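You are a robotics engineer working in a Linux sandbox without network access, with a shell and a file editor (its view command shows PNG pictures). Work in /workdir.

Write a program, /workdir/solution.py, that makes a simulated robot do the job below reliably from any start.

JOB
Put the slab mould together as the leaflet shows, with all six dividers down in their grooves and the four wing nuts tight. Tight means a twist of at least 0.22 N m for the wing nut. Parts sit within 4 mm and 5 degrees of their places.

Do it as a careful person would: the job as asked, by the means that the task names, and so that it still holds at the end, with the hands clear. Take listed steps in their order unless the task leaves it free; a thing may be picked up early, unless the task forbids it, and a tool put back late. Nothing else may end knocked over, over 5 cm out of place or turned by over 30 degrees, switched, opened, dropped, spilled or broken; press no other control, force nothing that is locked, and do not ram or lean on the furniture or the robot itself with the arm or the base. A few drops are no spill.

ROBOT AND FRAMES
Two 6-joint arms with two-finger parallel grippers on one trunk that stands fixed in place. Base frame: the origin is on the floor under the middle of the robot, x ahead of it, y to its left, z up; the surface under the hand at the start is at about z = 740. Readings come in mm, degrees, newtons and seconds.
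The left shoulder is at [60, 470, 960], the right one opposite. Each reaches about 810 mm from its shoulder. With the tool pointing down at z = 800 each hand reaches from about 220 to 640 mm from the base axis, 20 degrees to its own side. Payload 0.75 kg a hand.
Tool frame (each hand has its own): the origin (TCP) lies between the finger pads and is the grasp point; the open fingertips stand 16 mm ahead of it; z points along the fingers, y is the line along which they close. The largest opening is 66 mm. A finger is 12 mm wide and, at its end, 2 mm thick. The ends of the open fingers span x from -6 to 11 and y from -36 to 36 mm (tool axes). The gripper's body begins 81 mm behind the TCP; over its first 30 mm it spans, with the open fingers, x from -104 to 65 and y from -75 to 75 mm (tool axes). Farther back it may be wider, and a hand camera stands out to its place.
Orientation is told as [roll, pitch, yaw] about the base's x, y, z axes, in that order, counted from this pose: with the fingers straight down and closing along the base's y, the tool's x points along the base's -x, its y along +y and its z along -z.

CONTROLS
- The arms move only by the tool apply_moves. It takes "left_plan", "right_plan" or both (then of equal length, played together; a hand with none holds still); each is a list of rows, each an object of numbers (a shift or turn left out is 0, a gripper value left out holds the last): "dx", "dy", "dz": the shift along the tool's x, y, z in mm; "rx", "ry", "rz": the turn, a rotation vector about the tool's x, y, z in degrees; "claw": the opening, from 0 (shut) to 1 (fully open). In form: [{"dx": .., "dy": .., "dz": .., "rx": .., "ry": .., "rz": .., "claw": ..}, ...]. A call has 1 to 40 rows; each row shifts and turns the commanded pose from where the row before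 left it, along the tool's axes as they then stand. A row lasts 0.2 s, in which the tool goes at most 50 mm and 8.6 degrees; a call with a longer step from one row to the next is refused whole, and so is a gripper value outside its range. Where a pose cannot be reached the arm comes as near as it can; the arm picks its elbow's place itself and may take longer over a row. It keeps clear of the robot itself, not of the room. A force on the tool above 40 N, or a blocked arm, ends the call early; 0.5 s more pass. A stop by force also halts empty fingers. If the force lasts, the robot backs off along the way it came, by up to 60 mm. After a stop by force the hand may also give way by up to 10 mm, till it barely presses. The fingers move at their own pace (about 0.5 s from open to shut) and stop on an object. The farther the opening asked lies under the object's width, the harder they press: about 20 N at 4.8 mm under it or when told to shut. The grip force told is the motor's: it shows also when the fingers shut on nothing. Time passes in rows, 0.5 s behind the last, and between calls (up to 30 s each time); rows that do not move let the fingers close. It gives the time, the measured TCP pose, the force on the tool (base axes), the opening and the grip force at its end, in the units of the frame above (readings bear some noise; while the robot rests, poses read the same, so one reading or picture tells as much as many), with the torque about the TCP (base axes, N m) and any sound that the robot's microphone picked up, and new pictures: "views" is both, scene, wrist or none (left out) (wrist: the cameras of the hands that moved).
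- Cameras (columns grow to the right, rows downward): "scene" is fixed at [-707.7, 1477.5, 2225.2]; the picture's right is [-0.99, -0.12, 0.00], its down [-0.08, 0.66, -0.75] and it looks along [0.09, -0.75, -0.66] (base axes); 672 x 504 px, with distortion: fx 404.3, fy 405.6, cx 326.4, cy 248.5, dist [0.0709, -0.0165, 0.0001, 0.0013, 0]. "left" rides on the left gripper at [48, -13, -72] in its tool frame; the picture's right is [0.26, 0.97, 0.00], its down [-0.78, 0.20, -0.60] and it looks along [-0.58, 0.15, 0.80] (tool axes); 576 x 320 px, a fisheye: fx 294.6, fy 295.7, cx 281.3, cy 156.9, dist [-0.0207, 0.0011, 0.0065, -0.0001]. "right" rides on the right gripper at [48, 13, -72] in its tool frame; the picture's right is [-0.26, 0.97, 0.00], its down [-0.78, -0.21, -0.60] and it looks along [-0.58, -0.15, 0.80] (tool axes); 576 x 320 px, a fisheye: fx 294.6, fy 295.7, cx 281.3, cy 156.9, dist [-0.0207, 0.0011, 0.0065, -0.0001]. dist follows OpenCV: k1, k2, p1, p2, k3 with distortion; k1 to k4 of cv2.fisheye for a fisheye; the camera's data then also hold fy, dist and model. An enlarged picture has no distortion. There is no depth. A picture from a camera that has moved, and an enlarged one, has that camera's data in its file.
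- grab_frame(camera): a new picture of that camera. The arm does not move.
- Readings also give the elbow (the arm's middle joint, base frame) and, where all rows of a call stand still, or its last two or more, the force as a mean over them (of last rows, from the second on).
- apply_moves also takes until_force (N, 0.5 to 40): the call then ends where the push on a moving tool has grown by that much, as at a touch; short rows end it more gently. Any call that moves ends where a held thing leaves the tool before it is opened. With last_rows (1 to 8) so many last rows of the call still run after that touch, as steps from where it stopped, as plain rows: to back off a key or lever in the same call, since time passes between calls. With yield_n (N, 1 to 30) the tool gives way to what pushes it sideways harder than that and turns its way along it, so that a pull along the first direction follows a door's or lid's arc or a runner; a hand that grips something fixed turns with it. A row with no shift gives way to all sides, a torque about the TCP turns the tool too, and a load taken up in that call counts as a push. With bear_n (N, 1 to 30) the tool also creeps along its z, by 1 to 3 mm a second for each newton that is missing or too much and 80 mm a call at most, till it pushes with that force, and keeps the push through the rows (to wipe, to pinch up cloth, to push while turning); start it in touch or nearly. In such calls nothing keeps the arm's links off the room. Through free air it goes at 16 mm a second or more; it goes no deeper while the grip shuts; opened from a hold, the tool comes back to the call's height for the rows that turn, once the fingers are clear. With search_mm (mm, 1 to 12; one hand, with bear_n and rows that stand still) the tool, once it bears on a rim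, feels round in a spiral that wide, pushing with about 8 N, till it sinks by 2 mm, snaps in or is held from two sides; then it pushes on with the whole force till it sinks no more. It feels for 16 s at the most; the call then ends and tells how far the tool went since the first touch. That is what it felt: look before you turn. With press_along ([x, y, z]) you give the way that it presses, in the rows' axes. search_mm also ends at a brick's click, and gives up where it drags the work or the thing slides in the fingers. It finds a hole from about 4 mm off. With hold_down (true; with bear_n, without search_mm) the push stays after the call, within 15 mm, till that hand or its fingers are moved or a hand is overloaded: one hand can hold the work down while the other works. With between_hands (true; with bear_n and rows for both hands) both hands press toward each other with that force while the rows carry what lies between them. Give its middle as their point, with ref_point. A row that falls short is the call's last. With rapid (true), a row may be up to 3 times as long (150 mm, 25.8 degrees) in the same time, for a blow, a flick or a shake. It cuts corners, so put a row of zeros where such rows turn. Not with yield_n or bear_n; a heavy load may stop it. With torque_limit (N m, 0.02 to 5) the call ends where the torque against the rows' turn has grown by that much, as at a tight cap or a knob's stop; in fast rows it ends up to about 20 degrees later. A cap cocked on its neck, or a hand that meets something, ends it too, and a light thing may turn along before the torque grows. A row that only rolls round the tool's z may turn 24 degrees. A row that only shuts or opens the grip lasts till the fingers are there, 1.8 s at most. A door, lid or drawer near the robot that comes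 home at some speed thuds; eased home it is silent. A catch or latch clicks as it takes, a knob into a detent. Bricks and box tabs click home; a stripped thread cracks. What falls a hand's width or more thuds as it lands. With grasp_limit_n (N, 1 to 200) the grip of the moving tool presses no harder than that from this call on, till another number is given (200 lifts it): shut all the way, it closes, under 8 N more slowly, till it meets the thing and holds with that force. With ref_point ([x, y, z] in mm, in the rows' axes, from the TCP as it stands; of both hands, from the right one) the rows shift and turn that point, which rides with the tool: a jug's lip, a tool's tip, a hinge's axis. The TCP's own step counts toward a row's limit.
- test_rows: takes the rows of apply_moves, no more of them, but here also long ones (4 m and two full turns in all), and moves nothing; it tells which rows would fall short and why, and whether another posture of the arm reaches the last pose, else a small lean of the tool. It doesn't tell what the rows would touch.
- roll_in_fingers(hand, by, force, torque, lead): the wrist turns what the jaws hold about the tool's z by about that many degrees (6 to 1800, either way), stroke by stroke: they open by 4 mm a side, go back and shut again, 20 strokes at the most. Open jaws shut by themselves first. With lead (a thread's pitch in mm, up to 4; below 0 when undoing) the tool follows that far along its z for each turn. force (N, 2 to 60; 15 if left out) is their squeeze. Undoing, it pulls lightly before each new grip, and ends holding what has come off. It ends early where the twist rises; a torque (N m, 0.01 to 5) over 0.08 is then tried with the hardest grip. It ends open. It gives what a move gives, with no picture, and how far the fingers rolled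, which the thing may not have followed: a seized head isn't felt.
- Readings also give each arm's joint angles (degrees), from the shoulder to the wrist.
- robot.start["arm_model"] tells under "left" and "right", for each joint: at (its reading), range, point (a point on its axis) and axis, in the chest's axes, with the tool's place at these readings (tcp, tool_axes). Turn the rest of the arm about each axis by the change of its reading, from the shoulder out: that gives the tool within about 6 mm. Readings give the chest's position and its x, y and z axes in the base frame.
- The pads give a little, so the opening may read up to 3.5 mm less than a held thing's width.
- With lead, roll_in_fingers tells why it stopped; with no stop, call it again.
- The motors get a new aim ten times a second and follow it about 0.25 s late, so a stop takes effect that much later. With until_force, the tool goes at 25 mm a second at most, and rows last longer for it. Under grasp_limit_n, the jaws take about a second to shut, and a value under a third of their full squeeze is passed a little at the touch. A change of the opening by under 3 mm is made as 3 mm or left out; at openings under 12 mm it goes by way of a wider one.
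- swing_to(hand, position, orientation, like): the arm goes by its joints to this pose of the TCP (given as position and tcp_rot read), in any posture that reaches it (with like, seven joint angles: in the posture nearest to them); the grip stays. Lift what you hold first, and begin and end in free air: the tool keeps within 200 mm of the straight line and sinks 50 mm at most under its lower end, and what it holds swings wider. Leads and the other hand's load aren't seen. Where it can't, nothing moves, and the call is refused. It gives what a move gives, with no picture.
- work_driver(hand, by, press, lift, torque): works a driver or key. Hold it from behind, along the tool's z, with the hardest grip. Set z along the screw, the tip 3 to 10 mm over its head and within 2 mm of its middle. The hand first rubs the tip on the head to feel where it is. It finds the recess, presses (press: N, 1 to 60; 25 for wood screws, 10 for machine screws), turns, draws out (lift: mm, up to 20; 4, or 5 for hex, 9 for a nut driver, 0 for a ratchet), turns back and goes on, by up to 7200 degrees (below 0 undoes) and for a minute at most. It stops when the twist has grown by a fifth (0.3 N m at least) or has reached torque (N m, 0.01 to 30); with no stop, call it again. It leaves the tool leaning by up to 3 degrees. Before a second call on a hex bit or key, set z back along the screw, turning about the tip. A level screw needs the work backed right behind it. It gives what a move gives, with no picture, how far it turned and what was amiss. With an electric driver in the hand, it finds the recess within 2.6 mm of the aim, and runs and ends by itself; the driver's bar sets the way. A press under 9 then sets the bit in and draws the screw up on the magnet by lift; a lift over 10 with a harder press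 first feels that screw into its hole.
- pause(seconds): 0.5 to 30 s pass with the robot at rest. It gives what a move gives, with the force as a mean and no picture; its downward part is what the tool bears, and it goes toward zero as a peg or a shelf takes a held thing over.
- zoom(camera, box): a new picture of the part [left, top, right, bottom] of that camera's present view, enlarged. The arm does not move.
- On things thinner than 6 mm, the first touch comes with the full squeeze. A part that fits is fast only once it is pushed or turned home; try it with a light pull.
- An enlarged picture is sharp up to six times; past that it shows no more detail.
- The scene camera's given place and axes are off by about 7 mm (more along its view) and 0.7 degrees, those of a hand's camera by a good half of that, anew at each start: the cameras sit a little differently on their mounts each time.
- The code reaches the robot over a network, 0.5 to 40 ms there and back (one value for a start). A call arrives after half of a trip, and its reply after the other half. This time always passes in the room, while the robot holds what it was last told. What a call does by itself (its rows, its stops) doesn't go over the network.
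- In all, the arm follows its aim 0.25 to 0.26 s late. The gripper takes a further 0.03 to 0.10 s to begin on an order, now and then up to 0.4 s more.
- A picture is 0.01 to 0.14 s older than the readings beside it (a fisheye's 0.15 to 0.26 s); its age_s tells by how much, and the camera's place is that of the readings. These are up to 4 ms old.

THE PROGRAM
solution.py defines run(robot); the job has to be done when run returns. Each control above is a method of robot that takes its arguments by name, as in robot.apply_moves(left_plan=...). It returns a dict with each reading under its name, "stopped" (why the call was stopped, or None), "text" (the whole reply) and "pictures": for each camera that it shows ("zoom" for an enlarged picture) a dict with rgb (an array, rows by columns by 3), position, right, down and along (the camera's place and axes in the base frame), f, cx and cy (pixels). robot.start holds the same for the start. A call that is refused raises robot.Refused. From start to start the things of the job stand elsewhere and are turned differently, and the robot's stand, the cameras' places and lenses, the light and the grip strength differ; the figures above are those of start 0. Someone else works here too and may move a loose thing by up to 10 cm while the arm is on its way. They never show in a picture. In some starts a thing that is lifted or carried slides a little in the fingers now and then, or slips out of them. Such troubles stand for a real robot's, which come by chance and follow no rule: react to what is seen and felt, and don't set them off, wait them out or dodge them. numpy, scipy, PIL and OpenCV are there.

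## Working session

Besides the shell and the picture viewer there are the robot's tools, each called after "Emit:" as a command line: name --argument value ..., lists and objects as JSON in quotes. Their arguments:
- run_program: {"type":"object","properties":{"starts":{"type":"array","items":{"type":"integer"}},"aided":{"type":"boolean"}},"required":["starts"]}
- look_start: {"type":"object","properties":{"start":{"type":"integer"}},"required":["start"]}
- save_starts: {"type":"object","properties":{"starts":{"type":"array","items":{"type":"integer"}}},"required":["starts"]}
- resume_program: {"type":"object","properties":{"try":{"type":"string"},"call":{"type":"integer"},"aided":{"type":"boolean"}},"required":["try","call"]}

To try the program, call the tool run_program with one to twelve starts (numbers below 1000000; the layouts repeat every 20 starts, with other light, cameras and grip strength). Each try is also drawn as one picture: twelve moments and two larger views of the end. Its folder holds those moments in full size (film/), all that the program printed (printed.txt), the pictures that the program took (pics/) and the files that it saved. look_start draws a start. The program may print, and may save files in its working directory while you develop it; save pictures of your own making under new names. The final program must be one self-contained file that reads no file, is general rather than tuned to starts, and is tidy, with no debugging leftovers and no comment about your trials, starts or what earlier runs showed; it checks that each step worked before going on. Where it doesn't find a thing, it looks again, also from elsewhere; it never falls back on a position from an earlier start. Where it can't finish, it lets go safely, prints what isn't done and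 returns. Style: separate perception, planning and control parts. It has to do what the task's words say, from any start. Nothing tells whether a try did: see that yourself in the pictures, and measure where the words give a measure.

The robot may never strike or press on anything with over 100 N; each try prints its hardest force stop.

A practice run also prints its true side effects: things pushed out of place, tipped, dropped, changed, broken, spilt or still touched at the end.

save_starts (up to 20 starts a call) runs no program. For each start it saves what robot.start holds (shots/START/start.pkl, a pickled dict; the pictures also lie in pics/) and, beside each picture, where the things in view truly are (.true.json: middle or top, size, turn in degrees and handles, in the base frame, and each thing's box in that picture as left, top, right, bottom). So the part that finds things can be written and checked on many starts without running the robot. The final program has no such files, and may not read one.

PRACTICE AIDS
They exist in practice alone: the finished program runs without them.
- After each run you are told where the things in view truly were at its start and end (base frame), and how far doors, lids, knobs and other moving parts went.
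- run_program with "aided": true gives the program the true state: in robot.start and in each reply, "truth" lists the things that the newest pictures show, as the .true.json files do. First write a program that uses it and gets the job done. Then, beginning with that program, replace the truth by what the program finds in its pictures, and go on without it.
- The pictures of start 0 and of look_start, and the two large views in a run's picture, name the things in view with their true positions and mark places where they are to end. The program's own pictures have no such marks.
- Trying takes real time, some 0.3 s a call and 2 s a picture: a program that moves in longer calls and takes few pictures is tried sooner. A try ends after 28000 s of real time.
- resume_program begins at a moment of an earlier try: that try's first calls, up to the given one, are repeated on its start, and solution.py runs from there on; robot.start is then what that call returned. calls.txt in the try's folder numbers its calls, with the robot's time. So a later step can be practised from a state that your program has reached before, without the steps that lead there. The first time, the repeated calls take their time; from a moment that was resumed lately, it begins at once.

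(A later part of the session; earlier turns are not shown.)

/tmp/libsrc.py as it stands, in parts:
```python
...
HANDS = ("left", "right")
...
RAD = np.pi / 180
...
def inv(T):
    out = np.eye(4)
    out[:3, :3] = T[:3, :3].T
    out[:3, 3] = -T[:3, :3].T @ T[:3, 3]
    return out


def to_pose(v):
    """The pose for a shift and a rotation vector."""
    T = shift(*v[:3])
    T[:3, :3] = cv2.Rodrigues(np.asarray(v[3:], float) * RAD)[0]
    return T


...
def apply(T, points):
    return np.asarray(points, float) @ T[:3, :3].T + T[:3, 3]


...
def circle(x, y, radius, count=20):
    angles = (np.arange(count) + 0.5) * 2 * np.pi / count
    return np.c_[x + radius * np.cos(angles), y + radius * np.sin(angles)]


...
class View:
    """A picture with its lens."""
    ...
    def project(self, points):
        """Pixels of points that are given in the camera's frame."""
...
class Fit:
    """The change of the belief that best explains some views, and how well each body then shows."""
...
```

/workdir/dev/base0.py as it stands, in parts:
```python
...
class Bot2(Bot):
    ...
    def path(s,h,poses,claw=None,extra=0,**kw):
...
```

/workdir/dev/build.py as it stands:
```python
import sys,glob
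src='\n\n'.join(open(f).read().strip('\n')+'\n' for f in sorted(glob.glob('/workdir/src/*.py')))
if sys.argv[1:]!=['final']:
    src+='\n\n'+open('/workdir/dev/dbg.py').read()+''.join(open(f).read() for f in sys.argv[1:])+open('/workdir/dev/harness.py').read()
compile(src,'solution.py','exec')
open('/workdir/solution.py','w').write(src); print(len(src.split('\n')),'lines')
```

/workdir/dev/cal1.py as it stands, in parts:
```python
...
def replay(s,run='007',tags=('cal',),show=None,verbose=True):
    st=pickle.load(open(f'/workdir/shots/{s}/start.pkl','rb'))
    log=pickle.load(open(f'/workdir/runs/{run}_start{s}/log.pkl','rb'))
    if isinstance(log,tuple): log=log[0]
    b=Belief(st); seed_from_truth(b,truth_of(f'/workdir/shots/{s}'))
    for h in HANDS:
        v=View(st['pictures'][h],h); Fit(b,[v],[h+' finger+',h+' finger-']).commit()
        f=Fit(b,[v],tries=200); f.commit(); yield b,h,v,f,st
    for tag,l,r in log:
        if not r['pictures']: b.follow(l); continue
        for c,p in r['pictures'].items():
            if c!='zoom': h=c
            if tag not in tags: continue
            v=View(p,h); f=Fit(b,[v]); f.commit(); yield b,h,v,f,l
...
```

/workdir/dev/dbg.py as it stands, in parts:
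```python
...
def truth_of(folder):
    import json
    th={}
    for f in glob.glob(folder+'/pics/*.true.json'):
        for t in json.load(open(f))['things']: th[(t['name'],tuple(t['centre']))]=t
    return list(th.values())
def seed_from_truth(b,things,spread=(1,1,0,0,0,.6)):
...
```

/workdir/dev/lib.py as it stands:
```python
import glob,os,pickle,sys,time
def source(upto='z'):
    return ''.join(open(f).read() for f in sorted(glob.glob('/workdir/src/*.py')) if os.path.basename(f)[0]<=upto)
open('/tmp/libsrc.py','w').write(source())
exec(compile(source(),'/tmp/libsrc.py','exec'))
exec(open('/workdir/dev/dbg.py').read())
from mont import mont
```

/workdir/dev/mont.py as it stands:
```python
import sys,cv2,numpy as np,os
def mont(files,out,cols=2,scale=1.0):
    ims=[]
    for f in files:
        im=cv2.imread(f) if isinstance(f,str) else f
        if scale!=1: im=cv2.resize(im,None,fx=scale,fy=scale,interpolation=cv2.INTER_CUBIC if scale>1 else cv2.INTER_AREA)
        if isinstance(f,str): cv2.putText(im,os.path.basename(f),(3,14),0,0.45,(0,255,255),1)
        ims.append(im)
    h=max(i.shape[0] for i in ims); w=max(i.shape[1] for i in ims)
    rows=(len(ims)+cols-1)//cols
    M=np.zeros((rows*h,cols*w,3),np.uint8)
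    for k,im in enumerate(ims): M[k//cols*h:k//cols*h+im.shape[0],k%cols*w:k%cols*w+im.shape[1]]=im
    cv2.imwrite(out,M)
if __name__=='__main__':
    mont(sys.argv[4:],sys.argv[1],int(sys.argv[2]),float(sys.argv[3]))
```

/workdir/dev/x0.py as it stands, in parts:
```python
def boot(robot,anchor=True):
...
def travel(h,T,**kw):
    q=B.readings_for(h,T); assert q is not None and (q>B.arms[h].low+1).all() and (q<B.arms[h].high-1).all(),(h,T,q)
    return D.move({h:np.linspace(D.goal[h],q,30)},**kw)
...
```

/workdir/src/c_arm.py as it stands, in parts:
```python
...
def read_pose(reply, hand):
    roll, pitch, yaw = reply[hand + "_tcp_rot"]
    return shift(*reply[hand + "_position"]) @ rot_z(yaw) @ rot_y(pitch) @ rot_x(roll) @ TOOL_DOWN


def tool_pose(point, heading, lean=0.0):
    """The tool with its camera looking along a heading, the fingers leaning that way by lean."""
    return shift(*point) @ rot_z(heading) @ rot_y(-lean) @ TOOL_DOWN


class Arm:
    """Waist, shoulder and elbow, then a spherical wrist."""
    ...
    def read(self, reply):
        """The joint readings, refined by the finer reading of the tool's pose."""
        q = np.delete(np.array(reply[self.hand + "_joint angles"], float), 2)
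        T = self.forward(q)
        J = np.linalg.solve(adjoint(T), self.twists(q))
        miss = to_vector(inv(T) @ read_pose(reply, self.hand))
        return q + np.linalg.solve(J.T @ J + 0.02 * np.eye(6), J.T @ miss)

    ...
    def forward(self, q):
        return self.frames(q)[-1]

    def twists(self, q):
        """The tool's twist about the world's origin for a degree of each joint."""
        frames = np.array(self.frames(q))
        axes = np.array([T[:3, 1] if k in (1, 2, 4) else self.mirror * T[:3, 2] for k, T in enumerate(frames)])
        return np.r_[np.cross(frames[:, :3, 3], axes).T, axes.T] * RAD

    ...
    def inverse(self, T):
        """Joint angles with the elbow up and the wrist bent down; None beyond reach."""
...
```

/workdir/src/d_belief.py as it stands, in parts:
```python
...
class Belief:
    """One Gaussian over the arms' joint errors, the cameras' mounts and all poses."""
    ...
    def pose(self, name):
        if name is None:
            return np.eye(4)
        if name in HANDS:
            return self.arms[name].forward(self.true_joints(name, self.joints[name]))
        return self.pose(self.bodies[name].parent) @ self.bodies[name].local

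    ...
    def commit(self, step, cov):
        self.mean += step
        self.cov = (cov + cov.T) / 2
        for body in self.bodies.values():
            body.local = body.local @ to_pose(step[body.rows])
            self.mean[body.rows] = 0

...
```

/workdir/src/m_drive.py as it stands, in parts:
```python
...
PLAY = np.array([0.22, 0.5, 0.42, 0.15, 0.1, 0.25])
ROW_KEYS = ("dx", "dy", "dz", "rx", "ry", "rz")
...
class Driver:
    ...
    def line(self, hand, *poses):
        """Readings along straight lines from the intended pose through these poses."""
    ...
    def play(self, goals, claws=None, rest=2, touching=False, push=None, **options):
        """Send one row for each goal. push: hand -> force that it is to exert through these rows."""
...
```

View /tmp/m.png

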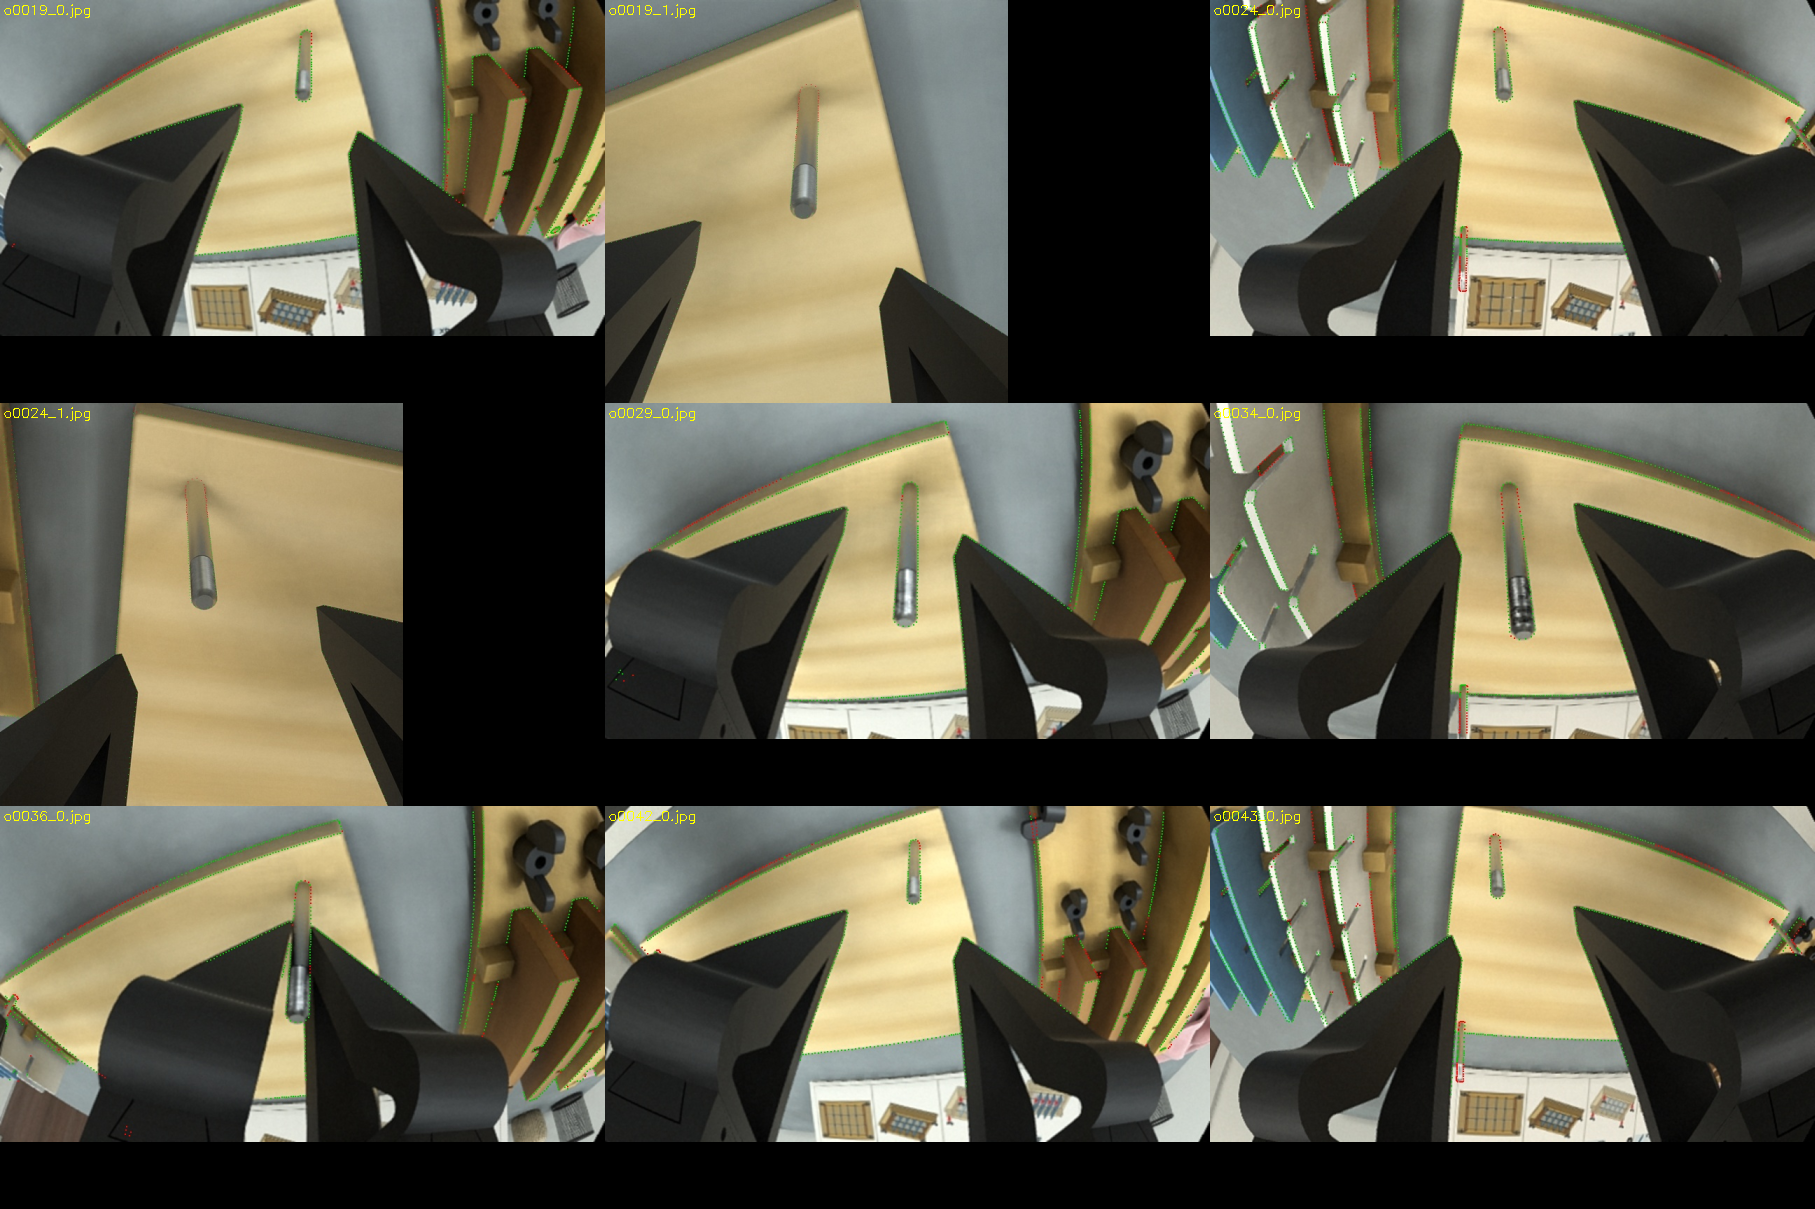

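```bash
cd /workdir; cat > dev/logs.py <<'E'
import sys; sys.path.insert(0,'/workdir/dev')
from lib import *
def load(run):
    log=pickle.load(open(glob.glob(f'/workdir/runs/{run}*/log.pkl')[0],'rb'))
    return log
def unpack(rep):
    rep=dict(rep); rep['pictures']={k:{**p,'rgb':cv2.imdecode(p['rgb'],1)} for k,p in rep['pictures'].items()}; return rep
def aims(log):
    st=log[0][2]; arms={h:Arm(st,h) for h in HANDS}; aim={h:read_pose(st,h) for h in HANDS}
    for n,(name,kw,rep) in enumerate(log):
        if isinstance(rep,str): continue
        if name=='swing_to':
            h=kw['hand']; aim[h]=read_pose({h+'_position':kw['position'],h+'_tcp_rot':kw['orientation']},h)
        if name=='apply_moves':
            for h in HANDS:
                if h+'_plan' in kw:
                    tr=[]
                    for r in kw[h+'_plan']:
                        aim[h]=aim[h]@to_pose([r.get(k,0) for k in ROW_KEYS]); tr.append(arms[h].inverse(aim[h]))
                    yield n,h,arms[h],tr,arms[h].read(rep),rep
                    if rep['stopped']: aim[h]=read_pose(rep,h)
E
python3 - <<'E'
import sys; sys.path.insert(0,'/workdir/dev')
from logs import *
log=load('009'); X=[];Y=[]; last={}
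for n,h,a,tr,q,rep in aims(log):
    if h in last and n<52: print(n,h[0],len(tr),'dcmd',tr[-1]-last[h][0],'dq',q-last[h][1],'lead',tr[-1]-q)
    last[h]=(tr[-1],q)
    if n>=53 and n<74:
        T=a.forward(q); F=np.array(rep.get(h+'_mean force')); M=np.array(rep[h+'_wrist_torque'])*1000+np.cross(T[:3,3],F)
        X.append(tr[-1]-q); Y.append((a.twists(q)/RAD).T@np.r_[F,M]/1000)
X,Y=np.array(X),np.array(Y)
for j in range(6):
    c=np.polyfit(X[:,j],Y[:,j],1); print(j,c[0]/RAD,c[1],np.std(Y[:,j]-np.polyval(c,X[:,j])))
E
```

```text
5 l 15 dcmd [ 15.74  11.25 -13.69  -8.14  -4.87 -61.38] dq [ 15.07  10.29 -12.28  -7.94  -5.29 -61.26] lead [ 0.25 -0.25 -1.33 -0.12  0.21 -0.36]
7 l 10 dcmd [ 1.37  5.72 -5.   -2.16 -5.92 42.68] dq [ 1.21  5.56 -5.01 -2.01 -6.03 41.64] lead [ 0.41 -0.08 -1.33 -0.27  0.32  0.69]
11 r 15 dcmd [ 15.86  10.64 -13.03  -8.03  -5.07 -61.62] dq [ 15.53   9.79 -11.84  -7.73  -5.07 -60.84] lead [ 0.26 -0.3  -1.05 -0.27 -0.16 -0.24]
13 r 10 dcmd [ 0.93  6.05 -5.14 -2.43 -6.1  42.35] dq [ 0.86  6.31 -5.52 -2.61 -5.87 41.77] lead [ 0.33 -0.56 -0.67 -0.08 -0.39  0.33]
15 l 5 dcmd [  3.88  -1.06  11.98  -2.25 -15.46  -4.52] dq [  3.77   0.02  11.44  -2.39 -15.45  -3.76] lead [ 0.53 -1.15 -0.79 -0.13  0.3  -0.07]
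16 l 2 dcmd [ 0.14 -0.12 -1.09  0.43 -0.08 -0.24] dq [ 0.11  0.03 -0.58  0.26  0.17 -0.49] lead [ 0.55 -1.3  -1.3   0.05  0.05  0.18]
17 l 2 dcmd [ 0.02 -0.12  1.17 -0.42 -0.26  0.76] dq [ 0.06 -0.18  0.42 -0.08 -0.32  0.14] lead [ 0.51 -1.25 -0.55 -0.3   0.12  0.8 ]
20 r 6 dcmd [  5.97   7.21  -1.56  -1.96 -10.53  -3.  ] dq [  6.27   6.84  -1.03  -1.76 -10.35  -2.45] lead [ 0.04 -0.19 -1.21 -0.28 -0.58 -0.22]
21 r 2 dcmd [-0.53  0.41 -0.52 -0.19 -0.26  0.13] dq [-0.12  0.23  0.01 -0.39 -1.24 -0.16] lead [-0.37 -0.   -1.74 -0.08  0.41  0.07]
22 r 2 dcmd [ 0.21  0.19 -0.54  0.5   1.18  0.57] dq [-0.02  0.24 -0.67  0.45  1.23  0.56] lead [-0.14 -0.06 -1.61 -0.03  0.35  0.08]
25 l 5 dcmd [-0.1   7.96  2.   -1.21 -8.87  1.66] dq [ 0.08  6.7   1.73 -1.3  -8.55  1.74] lead [ 0.32  0.01 -0.28 -0.2  -0.2   0.72]
26 l 2 dcmd [-0.45  0.22  0.28  0.44 -0.31 -0.65] dq [-0.03  0.37  0.34  0.34 -0.48 -0.16] lead [-0.09 -0.14 -0.33 -0.1  -0.03  0.24]
27 l 2 dcmd [-0.06 -1.15 -0.57 -0.49  0.37  0.03] dq [ 0.01 -0.02  0.02 -0.35  0.16 -0.01] lead [-0.16 -1.28 -0.93 -0.24  0.18  0.27]
28 l 2 dcmd [-0.07 -0.14 -0.39  0.47  0.01  0.07] dq [-0.03 -0.01 -0.45  0.38  0.19 -0.06] lead [-0.2  -1.41 -0.86 -0.14  0.01  0.41]
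30 r 5 dcmd [-0.44  5.85  2.97 -1.1  -8.18  0.46] dq [-0.29  6.14  1.52 -1.24 -7.65  0.48] lead [-0.3  -0.35 -0.17  0.11 -0.18  0.06]
31 r 2 dcmd [ 0.27 -1.28  0.66  0.73 -0.47 -0.02] dq [ 0.01  0.01  0.35  0.9  -0.09  0.05] lead [-0.04 -1.64  0.14 -0.07 -0.56 -0.01]
32 r 2 dcmd [ 0.21 -0.29  0.32 -0.78 -0.38 -0.39] dq [ 0.02 -0.22  0.56 -0.83 -0.79 -0.08] lead [ 0.15 -1.71 -0.1  -0.03 -0.15 -0.32]
33 r 2 dcmd [ 0.05 -0.07 -1.06  0.64  0.6   0.23] dq [ 0.03 -0.08 -0.08  0.44  0.36 -0.14] lead [ 0.17 -1.7  -1.08  0.17  0.09  0.05]
35 l 5 dcmd [0. 0. 0. 0. 0. 0.] dq [-0.14 -0.13 -0.11 -0.06  0.38  0.08] lead [-0.06 -1.28 -0.75 -0.08 -0.37  0.32]
35 r 5 dcmd [0. 0. 0. 0. 0. 0.] dq [-0.01 -0.05 -0.07 -0.07  0.04  0.13] lead [ 0.18 -1.66 -1.01  0.24  0.05 -0.08]
37 l 7 dcmd [ 3.27 -2.13  4.81 -1.36 -1.8   4.18] dq [ 2.46 -1.87  3.87 -1.55 -2.12  4.25] lead [ 0.75 -1.54  0.19  0.12 -0.05  0.24]
37 r 7 dcmd [ 2.59 -2.23  5.05 -1.13 -1.99  3.45] dq [ 2.27 -2.12  4.24 -1.14 -1.9   3.25] lead [ 0.5  -1.78 -0.2   0.25 -0.03  0.12]
38 l 7 dcmd [ 3.07 -1.97  3.63 -1.17 -1.38  4.11] dq [ 3.04 -1.94  3.75 -1.17 -1.24  4.03] lead [ 0.78 -1.57  0.07  0.12 -0.19  0.33]
38 r 7 dcmd [ 2.77 -2.05  3.84 -0.9  -1.55  3.56] dq [ 2.55 -2.19  3.93 -0.43 -1.39  3.05] lead [ 0.73 -1.64 -0.29 -0.22 -0.19  0.62]
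39 l 7 dcmd [ 3.33 -1.8   3.29 -1.26 -1.14  4.46] dq [ 2.95 -1.75  3.24 -0.98 -1.17  3.88] lead [ 1.16 -1.63  0.12 -0.16 -0.17  0.91]
39 r 7 dcmd [ 2.96 -1.87  3.47 -0.97 -1.32  3.81] dq [ 2.7  -1.63  3.09 -1.15 -0.97  4.03] lead [ 0.98 -1.87  0.09 -0.04 -0.54  0.4 ]
40 l 4 dcmd [0. 0. 0. 0. 0. 0.] dq [ 0.77 -0.04  0.07  0.12 -0.06  0.06] lead [ 0.39 -1.58  0.04 -0.28 -0.11  0.85]
40 r 4 dcmd [0. 0. 0. 0. 0. 0.] dq [ 0.67 -0.38  0.28  0.05 -0.55 -0.05] lead [ 0.31 -1.49 -0.19 -0.09  0.    0.45]
41 l 6 dcmd [-0.   -9.45 -4.03  2.51 12.8  -3.28] dq [ 0.1  -9.6  -2.92  2.14 12.47 -2.11] lead [ 0.29 -1.43 -1.07  0.08  0.22 -0.33]
41 r 6 dcmd [ 0.   -8.25 -3.9   1.79 11.43 -2.52] dq [ 0.07 -8.32 -3.05  1.78 11.42 -2.07] lead [ 0.24 -1.42 -1.04 -0.08  0.01  0.  ]
44 r 11 dcmd [-28.88 -28.35  19.39   5.95  18.4   -1.91] dq [-28.28 -28.85  18.14   5.7   18.63  -1.59] lead [-0.36 -0.93  0.21  0.16 -0.22 -0.33]
45 l 8 dcmd [ -8.6   26.51 -41.61   6.64  24.46  17.3 ] dq [ -8.11  25.5  -41.52   6.67  24.5   16.76] lead [-0.21 -0.43 -1.16  0.06  0.17  0.2 ]
46 l 6 dcmd [ -0.01   7.34   4.09   0.08 -10.83  -0.61] dq [  0.02   7.52   2.91   0.13 -10.6   -0.2 ] lead [-0.23 -0.6   0.02  0.01 -0.06 -0.2 ]
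47 l 2 dcmd [-0.02 -1.18  0.34 -0.2  -0.04  0.6 ] dq [ 0.   -0.06  0.35 -0.24 -0.06  0.24] lead [-0.26 -1.72  0.01  0.05 -0.04  0.16]
48 l 2 dcmd [-0.02 -0.12 -0.06  0.36  0.08 -0.64] dq [-0.    0.02  0.11  0.    0.    0.  ] lead [-0.28 -1.86 -0.16  0.41  0.04 -0.48]
49 l 2 dcmd [-0.02 -0.14 -0.9   0.2   0.08 -0.14] dq [-0.06 -0.05 -0.18  0.58  0.43 -0.38] lead [-0.25 -1.95 -0.89  0.03 -0.31 -0.24]
50 l 3 dcmd [ 0.    1.65  0.79  0.01 -0.83 -0.01] dq [-0.03  0.04  0.39 -0.11 -1.35 -0.04] lead [-0.22 -0.34 -0.48  0.15  0.2  -0.2 ]
51 l 3 dcmd [ 0.    0.33  0.14  0.   -0.36 -0.  ] dq [-0.02  0.27  0.04  0.07 -0.37 -0.05] lead [-0.2  -0.28 -0.37  0.08  0.22 -0.15]
0 -71.51994260775892 -0.035159635280905446 0.18737645391917726
1 -202.02383533378662 -4.781587918176151 0.9846754278508859
2 -188.9465120186618 -2.4905133445664847 0.8256326877984648
3 -39.17228828142591 -0.03174839582134879 0.09353667476035801
4 -76.44955466197166 0.9043651000123314 0.5599533637558344
5 -10.554787600151814 -0.026198608587077708 0.07064029212928537
```

```bash
cd /workdir; cat > dev/x2.py <<'E'
def run(robot):
    global PLAY
    boot(robot)
    h='left'; travel(h,tool_pose((400,150,900),-20,5)); PLAY=PLAY*0
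    def step(d,n=1,rest=0):
        g=D.goal[h]; D.play({h:np.array([g+d*(k+1)/n for k in range(n)])},touching=True,rest=rest)
    for s in [1]*25+[-1]*45+[1]*40: step(np.ones(6)*.05*s)
    for s in [1,1,-1,-1,-1,1,1,1,-1,-1,-1,1,1,1]: step(np.ones(6)*.8*s,8)
    for s in [1,1,-1,-1,-1,1,1,1,-1,-1,-1,1,1,1]: step(np.ones(6)*.8*s,3)
    for s in [-1,-1,-1,1,1,1,-1,-1,-1,1,1,1]: step(np.ones(6)*.8*s,1)
    for k in range(4): D.play({h:[]},rest=1,touching=True)
E
python3 dev/build.py dev/x0.py dev/x2.py
```

```text
1042 lines
```

Emit:
run_program --starts '[0,9]' --aided true

```text
start 0: the program ran to its end; ended at 145 s after 157 calls; force stops 0; side effects: none; picture: runs/010_start0/film.png
truly, at the start (base frame, mm): slab mould base middle [455.0, 31.0, 780.0], turned -86.0 degrees; mould side middle [412.0, 411.0, 775.0], turned 3.0 degrees; mould end middle [471.0, 318.0, 775.0], turned 3.0 degrees; long divider middle [379.0, -191.0, 775.0], turned 5.0 degrees; mould side middle [414.0, 361.0, 775.0], turned 3.0 degrees; mould end middle [474.0, 274.0, 775.0], turned 3.0 degrees; long divider middle [382.0, -230.0, 775.0], turned 5.0 degrees; short divider middle [385.0, -270.0, 775.0], turned 5.0 degrees; short divider middle [389.0, -310.0, 775.0], turned 5.0 degrees; short divider middle [392.0, -350.0, 775.0], turned 5.0 degrees; short divider middle [396.0, -390.0, 775.0], turned 5.0 degrees; wing nut middle [348.0, 314.0, 762.0], turned 3.0 degrees; wing nut middle [351.0, 267.0, 762.0], turned 3.0 degrees; wing nut middle [292.0, 311.0, 762.0], turned 3.0 degrees; wing nut middle [273.0, 242.0, 758.0], turned -9.0 degrees; divider holder middle [387.0, -290.0, 752.0], turned -85.0 degrees
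truly, at the end (base frame, mm): slab mould base middle [455.0, 31.0, 780.0], turned -86.0 degrees; mould side middle [412.0, 411.0, 775.0], turned 3.0 degrees; mould end middle [471.0, 318.0, 775.0], turned 3.0 degrees; long divider middle [379.0, -191.0, 775.0], turned 5.0 degrees; mould side middle [414.0, 361.0, 775.0], turned 3.0 degrees; mould end middle [474.0, 274.0, 775.0], turned 3.0 degrees; long divider middle [382.0, -230.0, 775.0], turned 5.0 degrees; short divider middle [385.0, -270.0, 775.0], turned 5.0 degrees; short divider middle [389.0, -310.0, 775.0], turned 5.0 degrees; short divider middle [392.0, -350.0, 775.0], turned 5.0 degrees; short divider middle [396.0, -390.0, 775.0], turned 5.0 degrees; wing nut middle [348.0, 314.0, 762.0], turned 3.0 degrees; wing nut middle [351.0, 267.0, 762.0], turned 3.0 degrees; wing nut middle [292.0, 311.0, 762.0], turned 3.0 degrees; wing nut middle [273.0, 242.0, 758.0], turned -9.0 degrees; wall holder middle [415.0, 341.0, 752.0], turned -87.0 degrees
anchor lead [ 0.02 -0.49 -0.04  0.06  0.    0.03] 1.6
anchor lead [ 0.01 -0.27 -0.09  0.02  0.07 -0.09] 2.3

start 9: the program ran to its end; ended at 144 s after 157 calls; force stops 0; side effects: none; picture: runs/010_start9/film.png
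truly, at the start (base frame, mm): slab mould base middle [473.0, 72.0, 780.0], turned -83.0 degrees; mould side middle [429.0, 466.0, 775.0], turned 0.0 degrees; mould end middle [484.0, 370.0, 775.0], turned 0.0 degrees; long divider middle [472.0, -152.0, 775.0], turned 0.0 degrees; mould side middle [429.0, 416.0, 775.0], turned 0.0 degrees; mould end middle [484.0, 326.0, 775.0], turned 0.0 degrees; long divider middle [472.0, -192.0, 775.0], turned 0.0 degrees; short divider middle [472.0, -232.0, 775.0], turned 0.0 degrees; short divider middle [472.0, -272.0, 775.0], turned 0.0 degrees; short divider middle [472.0, -312.0, 775.0], turned 0.0 degrees; short divider middle [472.0, -352.0, 775.0], turned 0.0 degrees; wing nut middle [361.0, 372.0, 762.0], turned 0.0 degrees; wing nut middle [361.0, 325.0, 762.0], turned 0.0 degrees; wing nut middle [304.0, 372.0, 762.0], turned 0.0 degrees; wing nut middle [304.0, 325.0, 762.0], turned 0.0 degrees; divider holder middle [472.0, -252.0, 752.0], turned -90.0 degrees
truly, at the end (base frame, mm): slab mould base middle [473.0, 72.0, 780.0], turned -83.0 degrees; mould side middle [429.0, 466.0, 775.0], turned 0.0 degrees; mould end middle [484.0, 370.0, 775.0], turned 0.0 degrees; long divider middle [472.0, -152.0, 775.0], turned 0.0 degrees; mould side middle [429.0, 416.0, 775.0], turned 0.0 degrees; mould end middle [484.0, 326.0, 775.0], turned 0.0 degrees; long divider middle [472.0, -192.0, 775.0], turned 0.0 degrees; short divider middle [472.0, -232.0, 775.0], turned 0.0 degrees; short divider middle [472.0, -272.0, 775.0], turned 0.0 degrees; short divider middle [472.0, -312.0, 775.0], turned 0.0 degrees; short divider middle [472.0, -352.0, 775.0], turned 0.0 degrees; wing nut middle [361.0, 372.0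, 762.0], turned 0.0 degrees; wing nut middle [361.0, 325.0, 762.0], turned 0.0 degrees; wing nut middle [304.0, 372.0, 762.0], turned 0.0 degrees; wing nut middle [304.0, 325.0, 762.0], turned 0.0 degrees; wall holder middle [429.0, 396.0, 752.0], turned -90.0 degrees
anchor lead [-0.02 -0.37 -0.27  0.07  0.11 -0.  ] 1.5
anchor lead [-0.05 -0.37 -0.1   0.02  0.05 -0.05] 2.3
```

```bash
cd /workdir; python3 - <<'E'
import sys; sys.path.insert(0,'/workdir/dev')
from logs import *
ims=[]
for run in ('010_start0','010_start9'):
    R=[(tr[-1],q) for n,h,a,tr,q,rep in aims(load(run))]
    C=np.array([r[0] for r in R]); Q=np.array([r[1] for r in R])
    for j in range(6):
        im=np.full((300,900,3),255,'u1'); m=C[0,j]
        for y in np.arange(-2,3.1,.5): cv2.line(im,(0,int(170-y*55)),(900,int(170-y*55)),(220,220,220))
        for Y,c in ((C,(0,0,255)),(Q,(255,0,0))):
            P=np.c_[np.arange(len(Y))*5.7+5,170-(Y[:,j]-m)*55].astype('i4'); cv2.polylines(im,[P],False,c,1); [cv2.circle(im,tuple(p),2,c,-1) for p in P]
        ims.append(im)
mont([ims[i//2+6*(i%2)] for i in range(12)],'/tmp/m.png',2)
E
```

```text
(no output)
```

View /tmp/m.png

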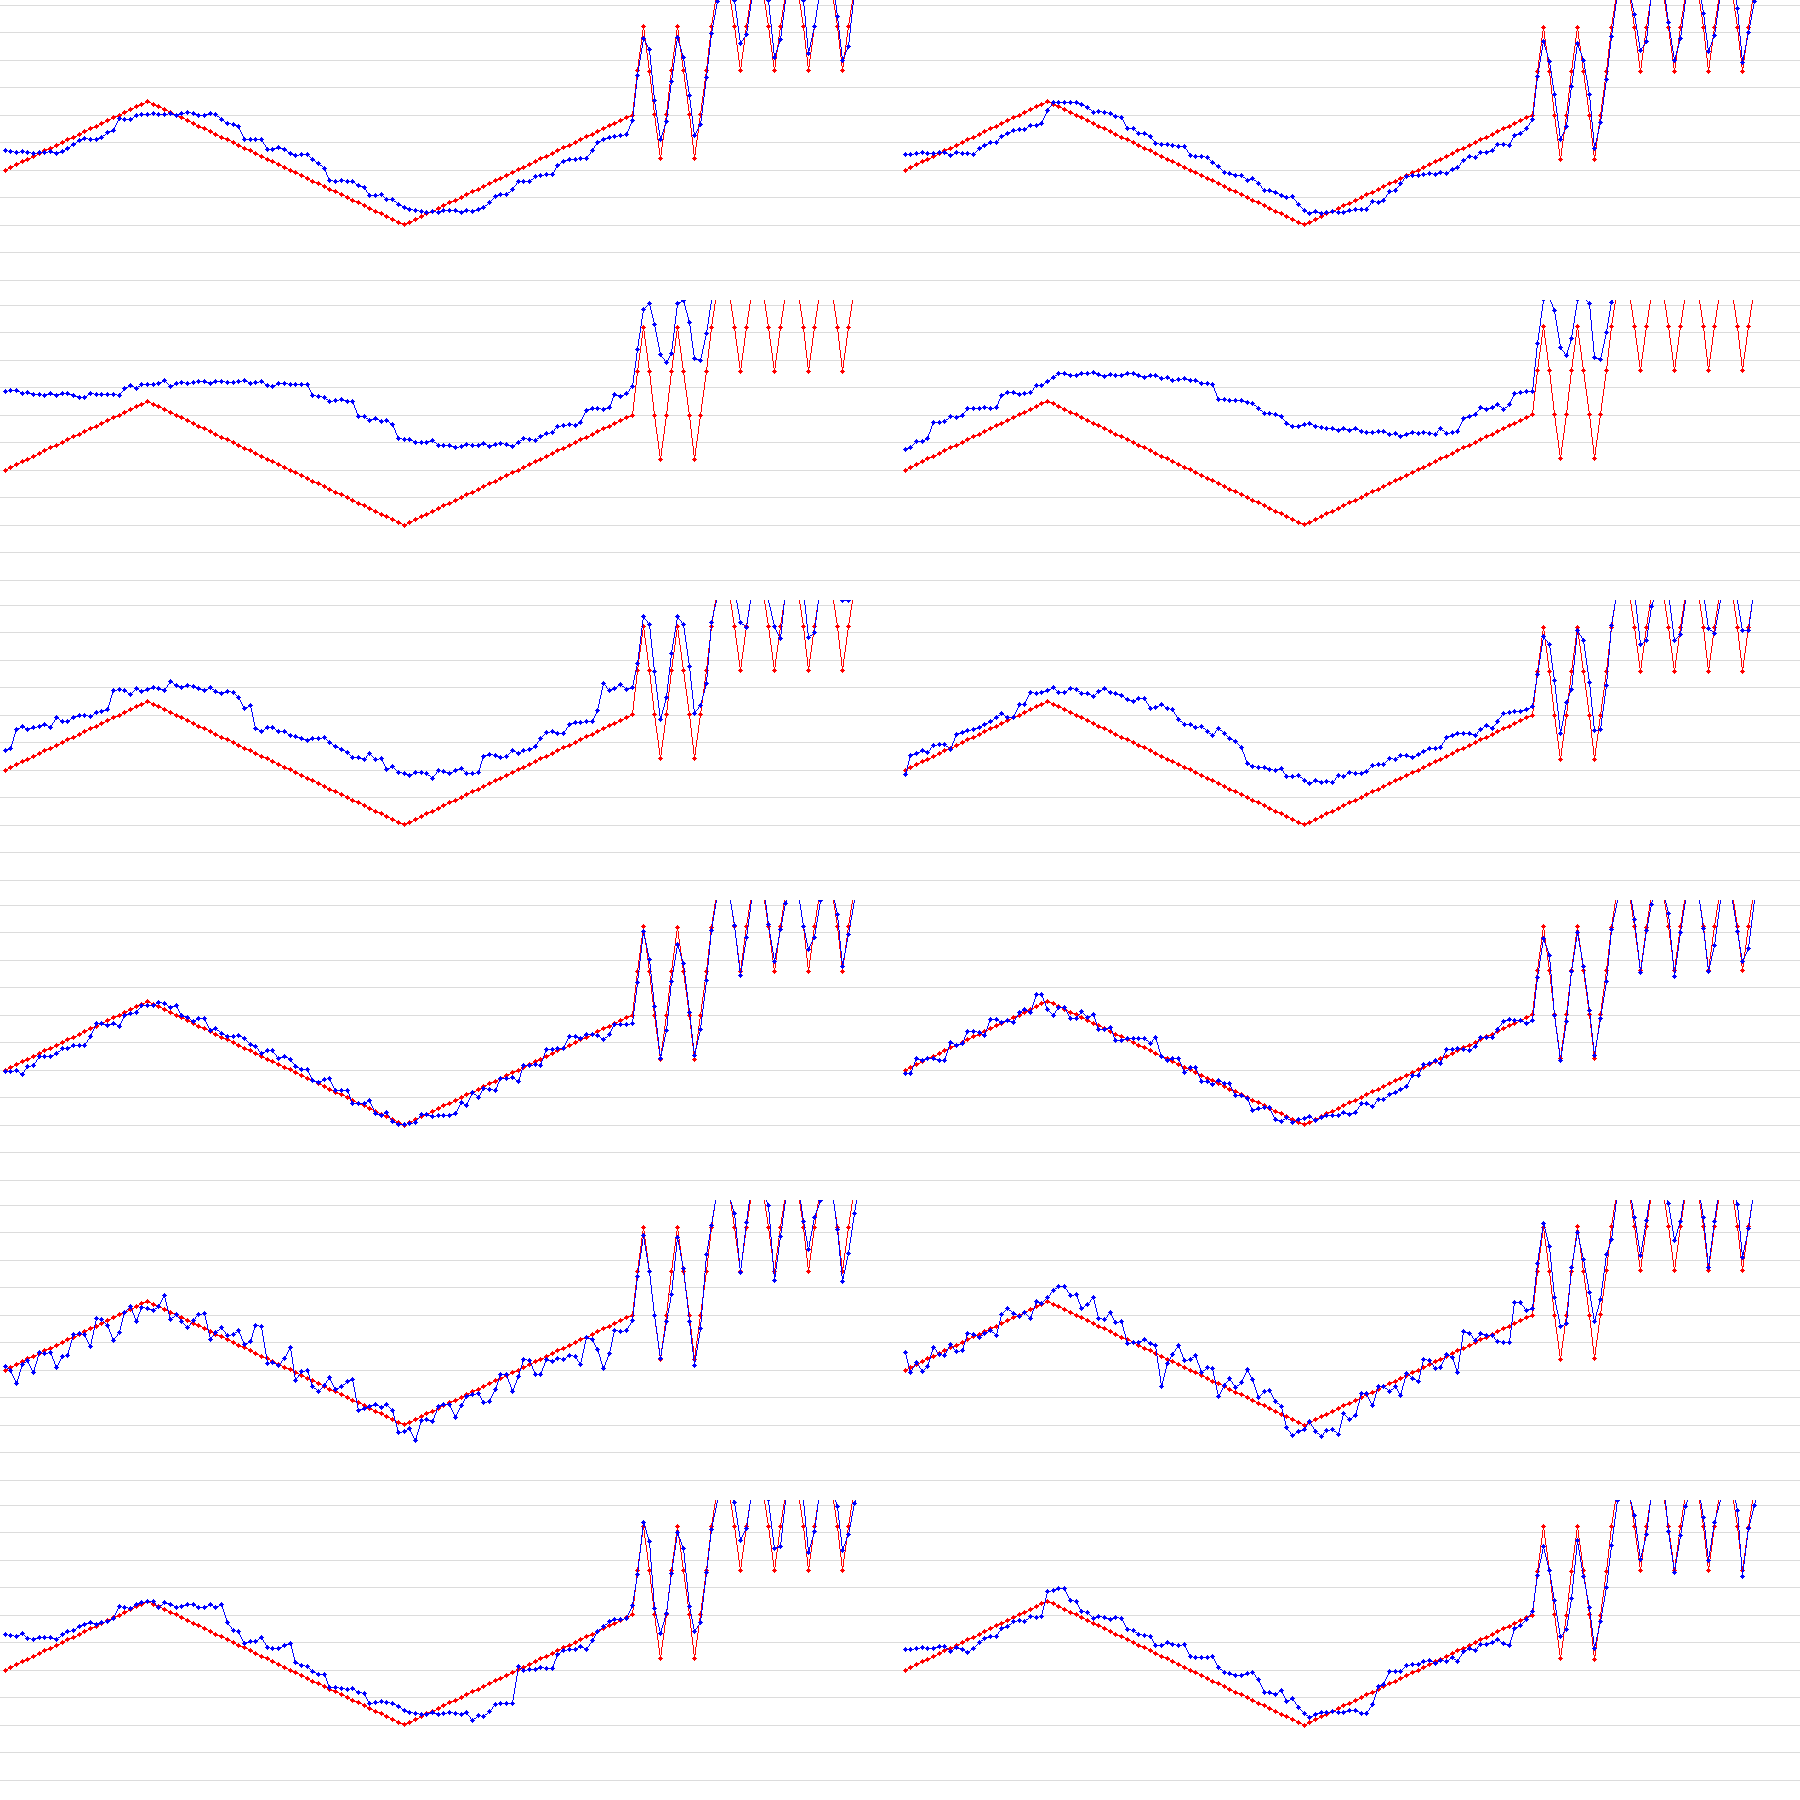

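```bash
cd /workdir; cat > /tmp/t.py <<'E'
import sys; sys.path.insert(0,'/workdir/dev')
from lib import *
ims=[]
for s in map(int,sys.argv[1:]):
    st=pickle.load(open(f'/workdir/shots/{s}/start.pkl','rb')); b=Belief(st)
    try: seed_from_truth(b,truth_of(f'/workdir/shots/{s}'))
    except Exception as e: print(s,e); continue
    row=[]
    for h in HANDS:
        v=View(st['pictures'][h],h); Fit(b,[v],[h+' finger+',h+' finger-']).commit(); Fit(b,[v],tries=200).commit()
    v=View(st['pictures']['scene'],'scene'); Fit(b,[v],tries=200).commit()
    res=3.; X,Y=np.meshgrid(np.arange(900,100,-res),np.arange(750,-550,-res),indexing='ij')
    for h in ('scene','left'):
        v=View(st['pictures'][h],h); C=apply(inv(b.pose(v.camera)),np.stack([X,Y,0*X+740],-1))
        im=cv2.remap(v.rgb[...,::-1],v.project(C).astype('f4'),None,cv2.INTER_CUBIC)
        for x in range(200,900,100): cv2.putText(im,f'-{x}',(0,int((900-x)/res)+4),0,.35,(0,0,255),1)
        cv2.putText(im,str(s),(40,15),0,.6,(0,255,255),2); ims.append(im)
mont(ims,'/tmp/m.png',4)
E
python3 /tmp/t.py 0 1 2 3 4 5 6 7 12 14 16 18
```

```text
(no output)
```

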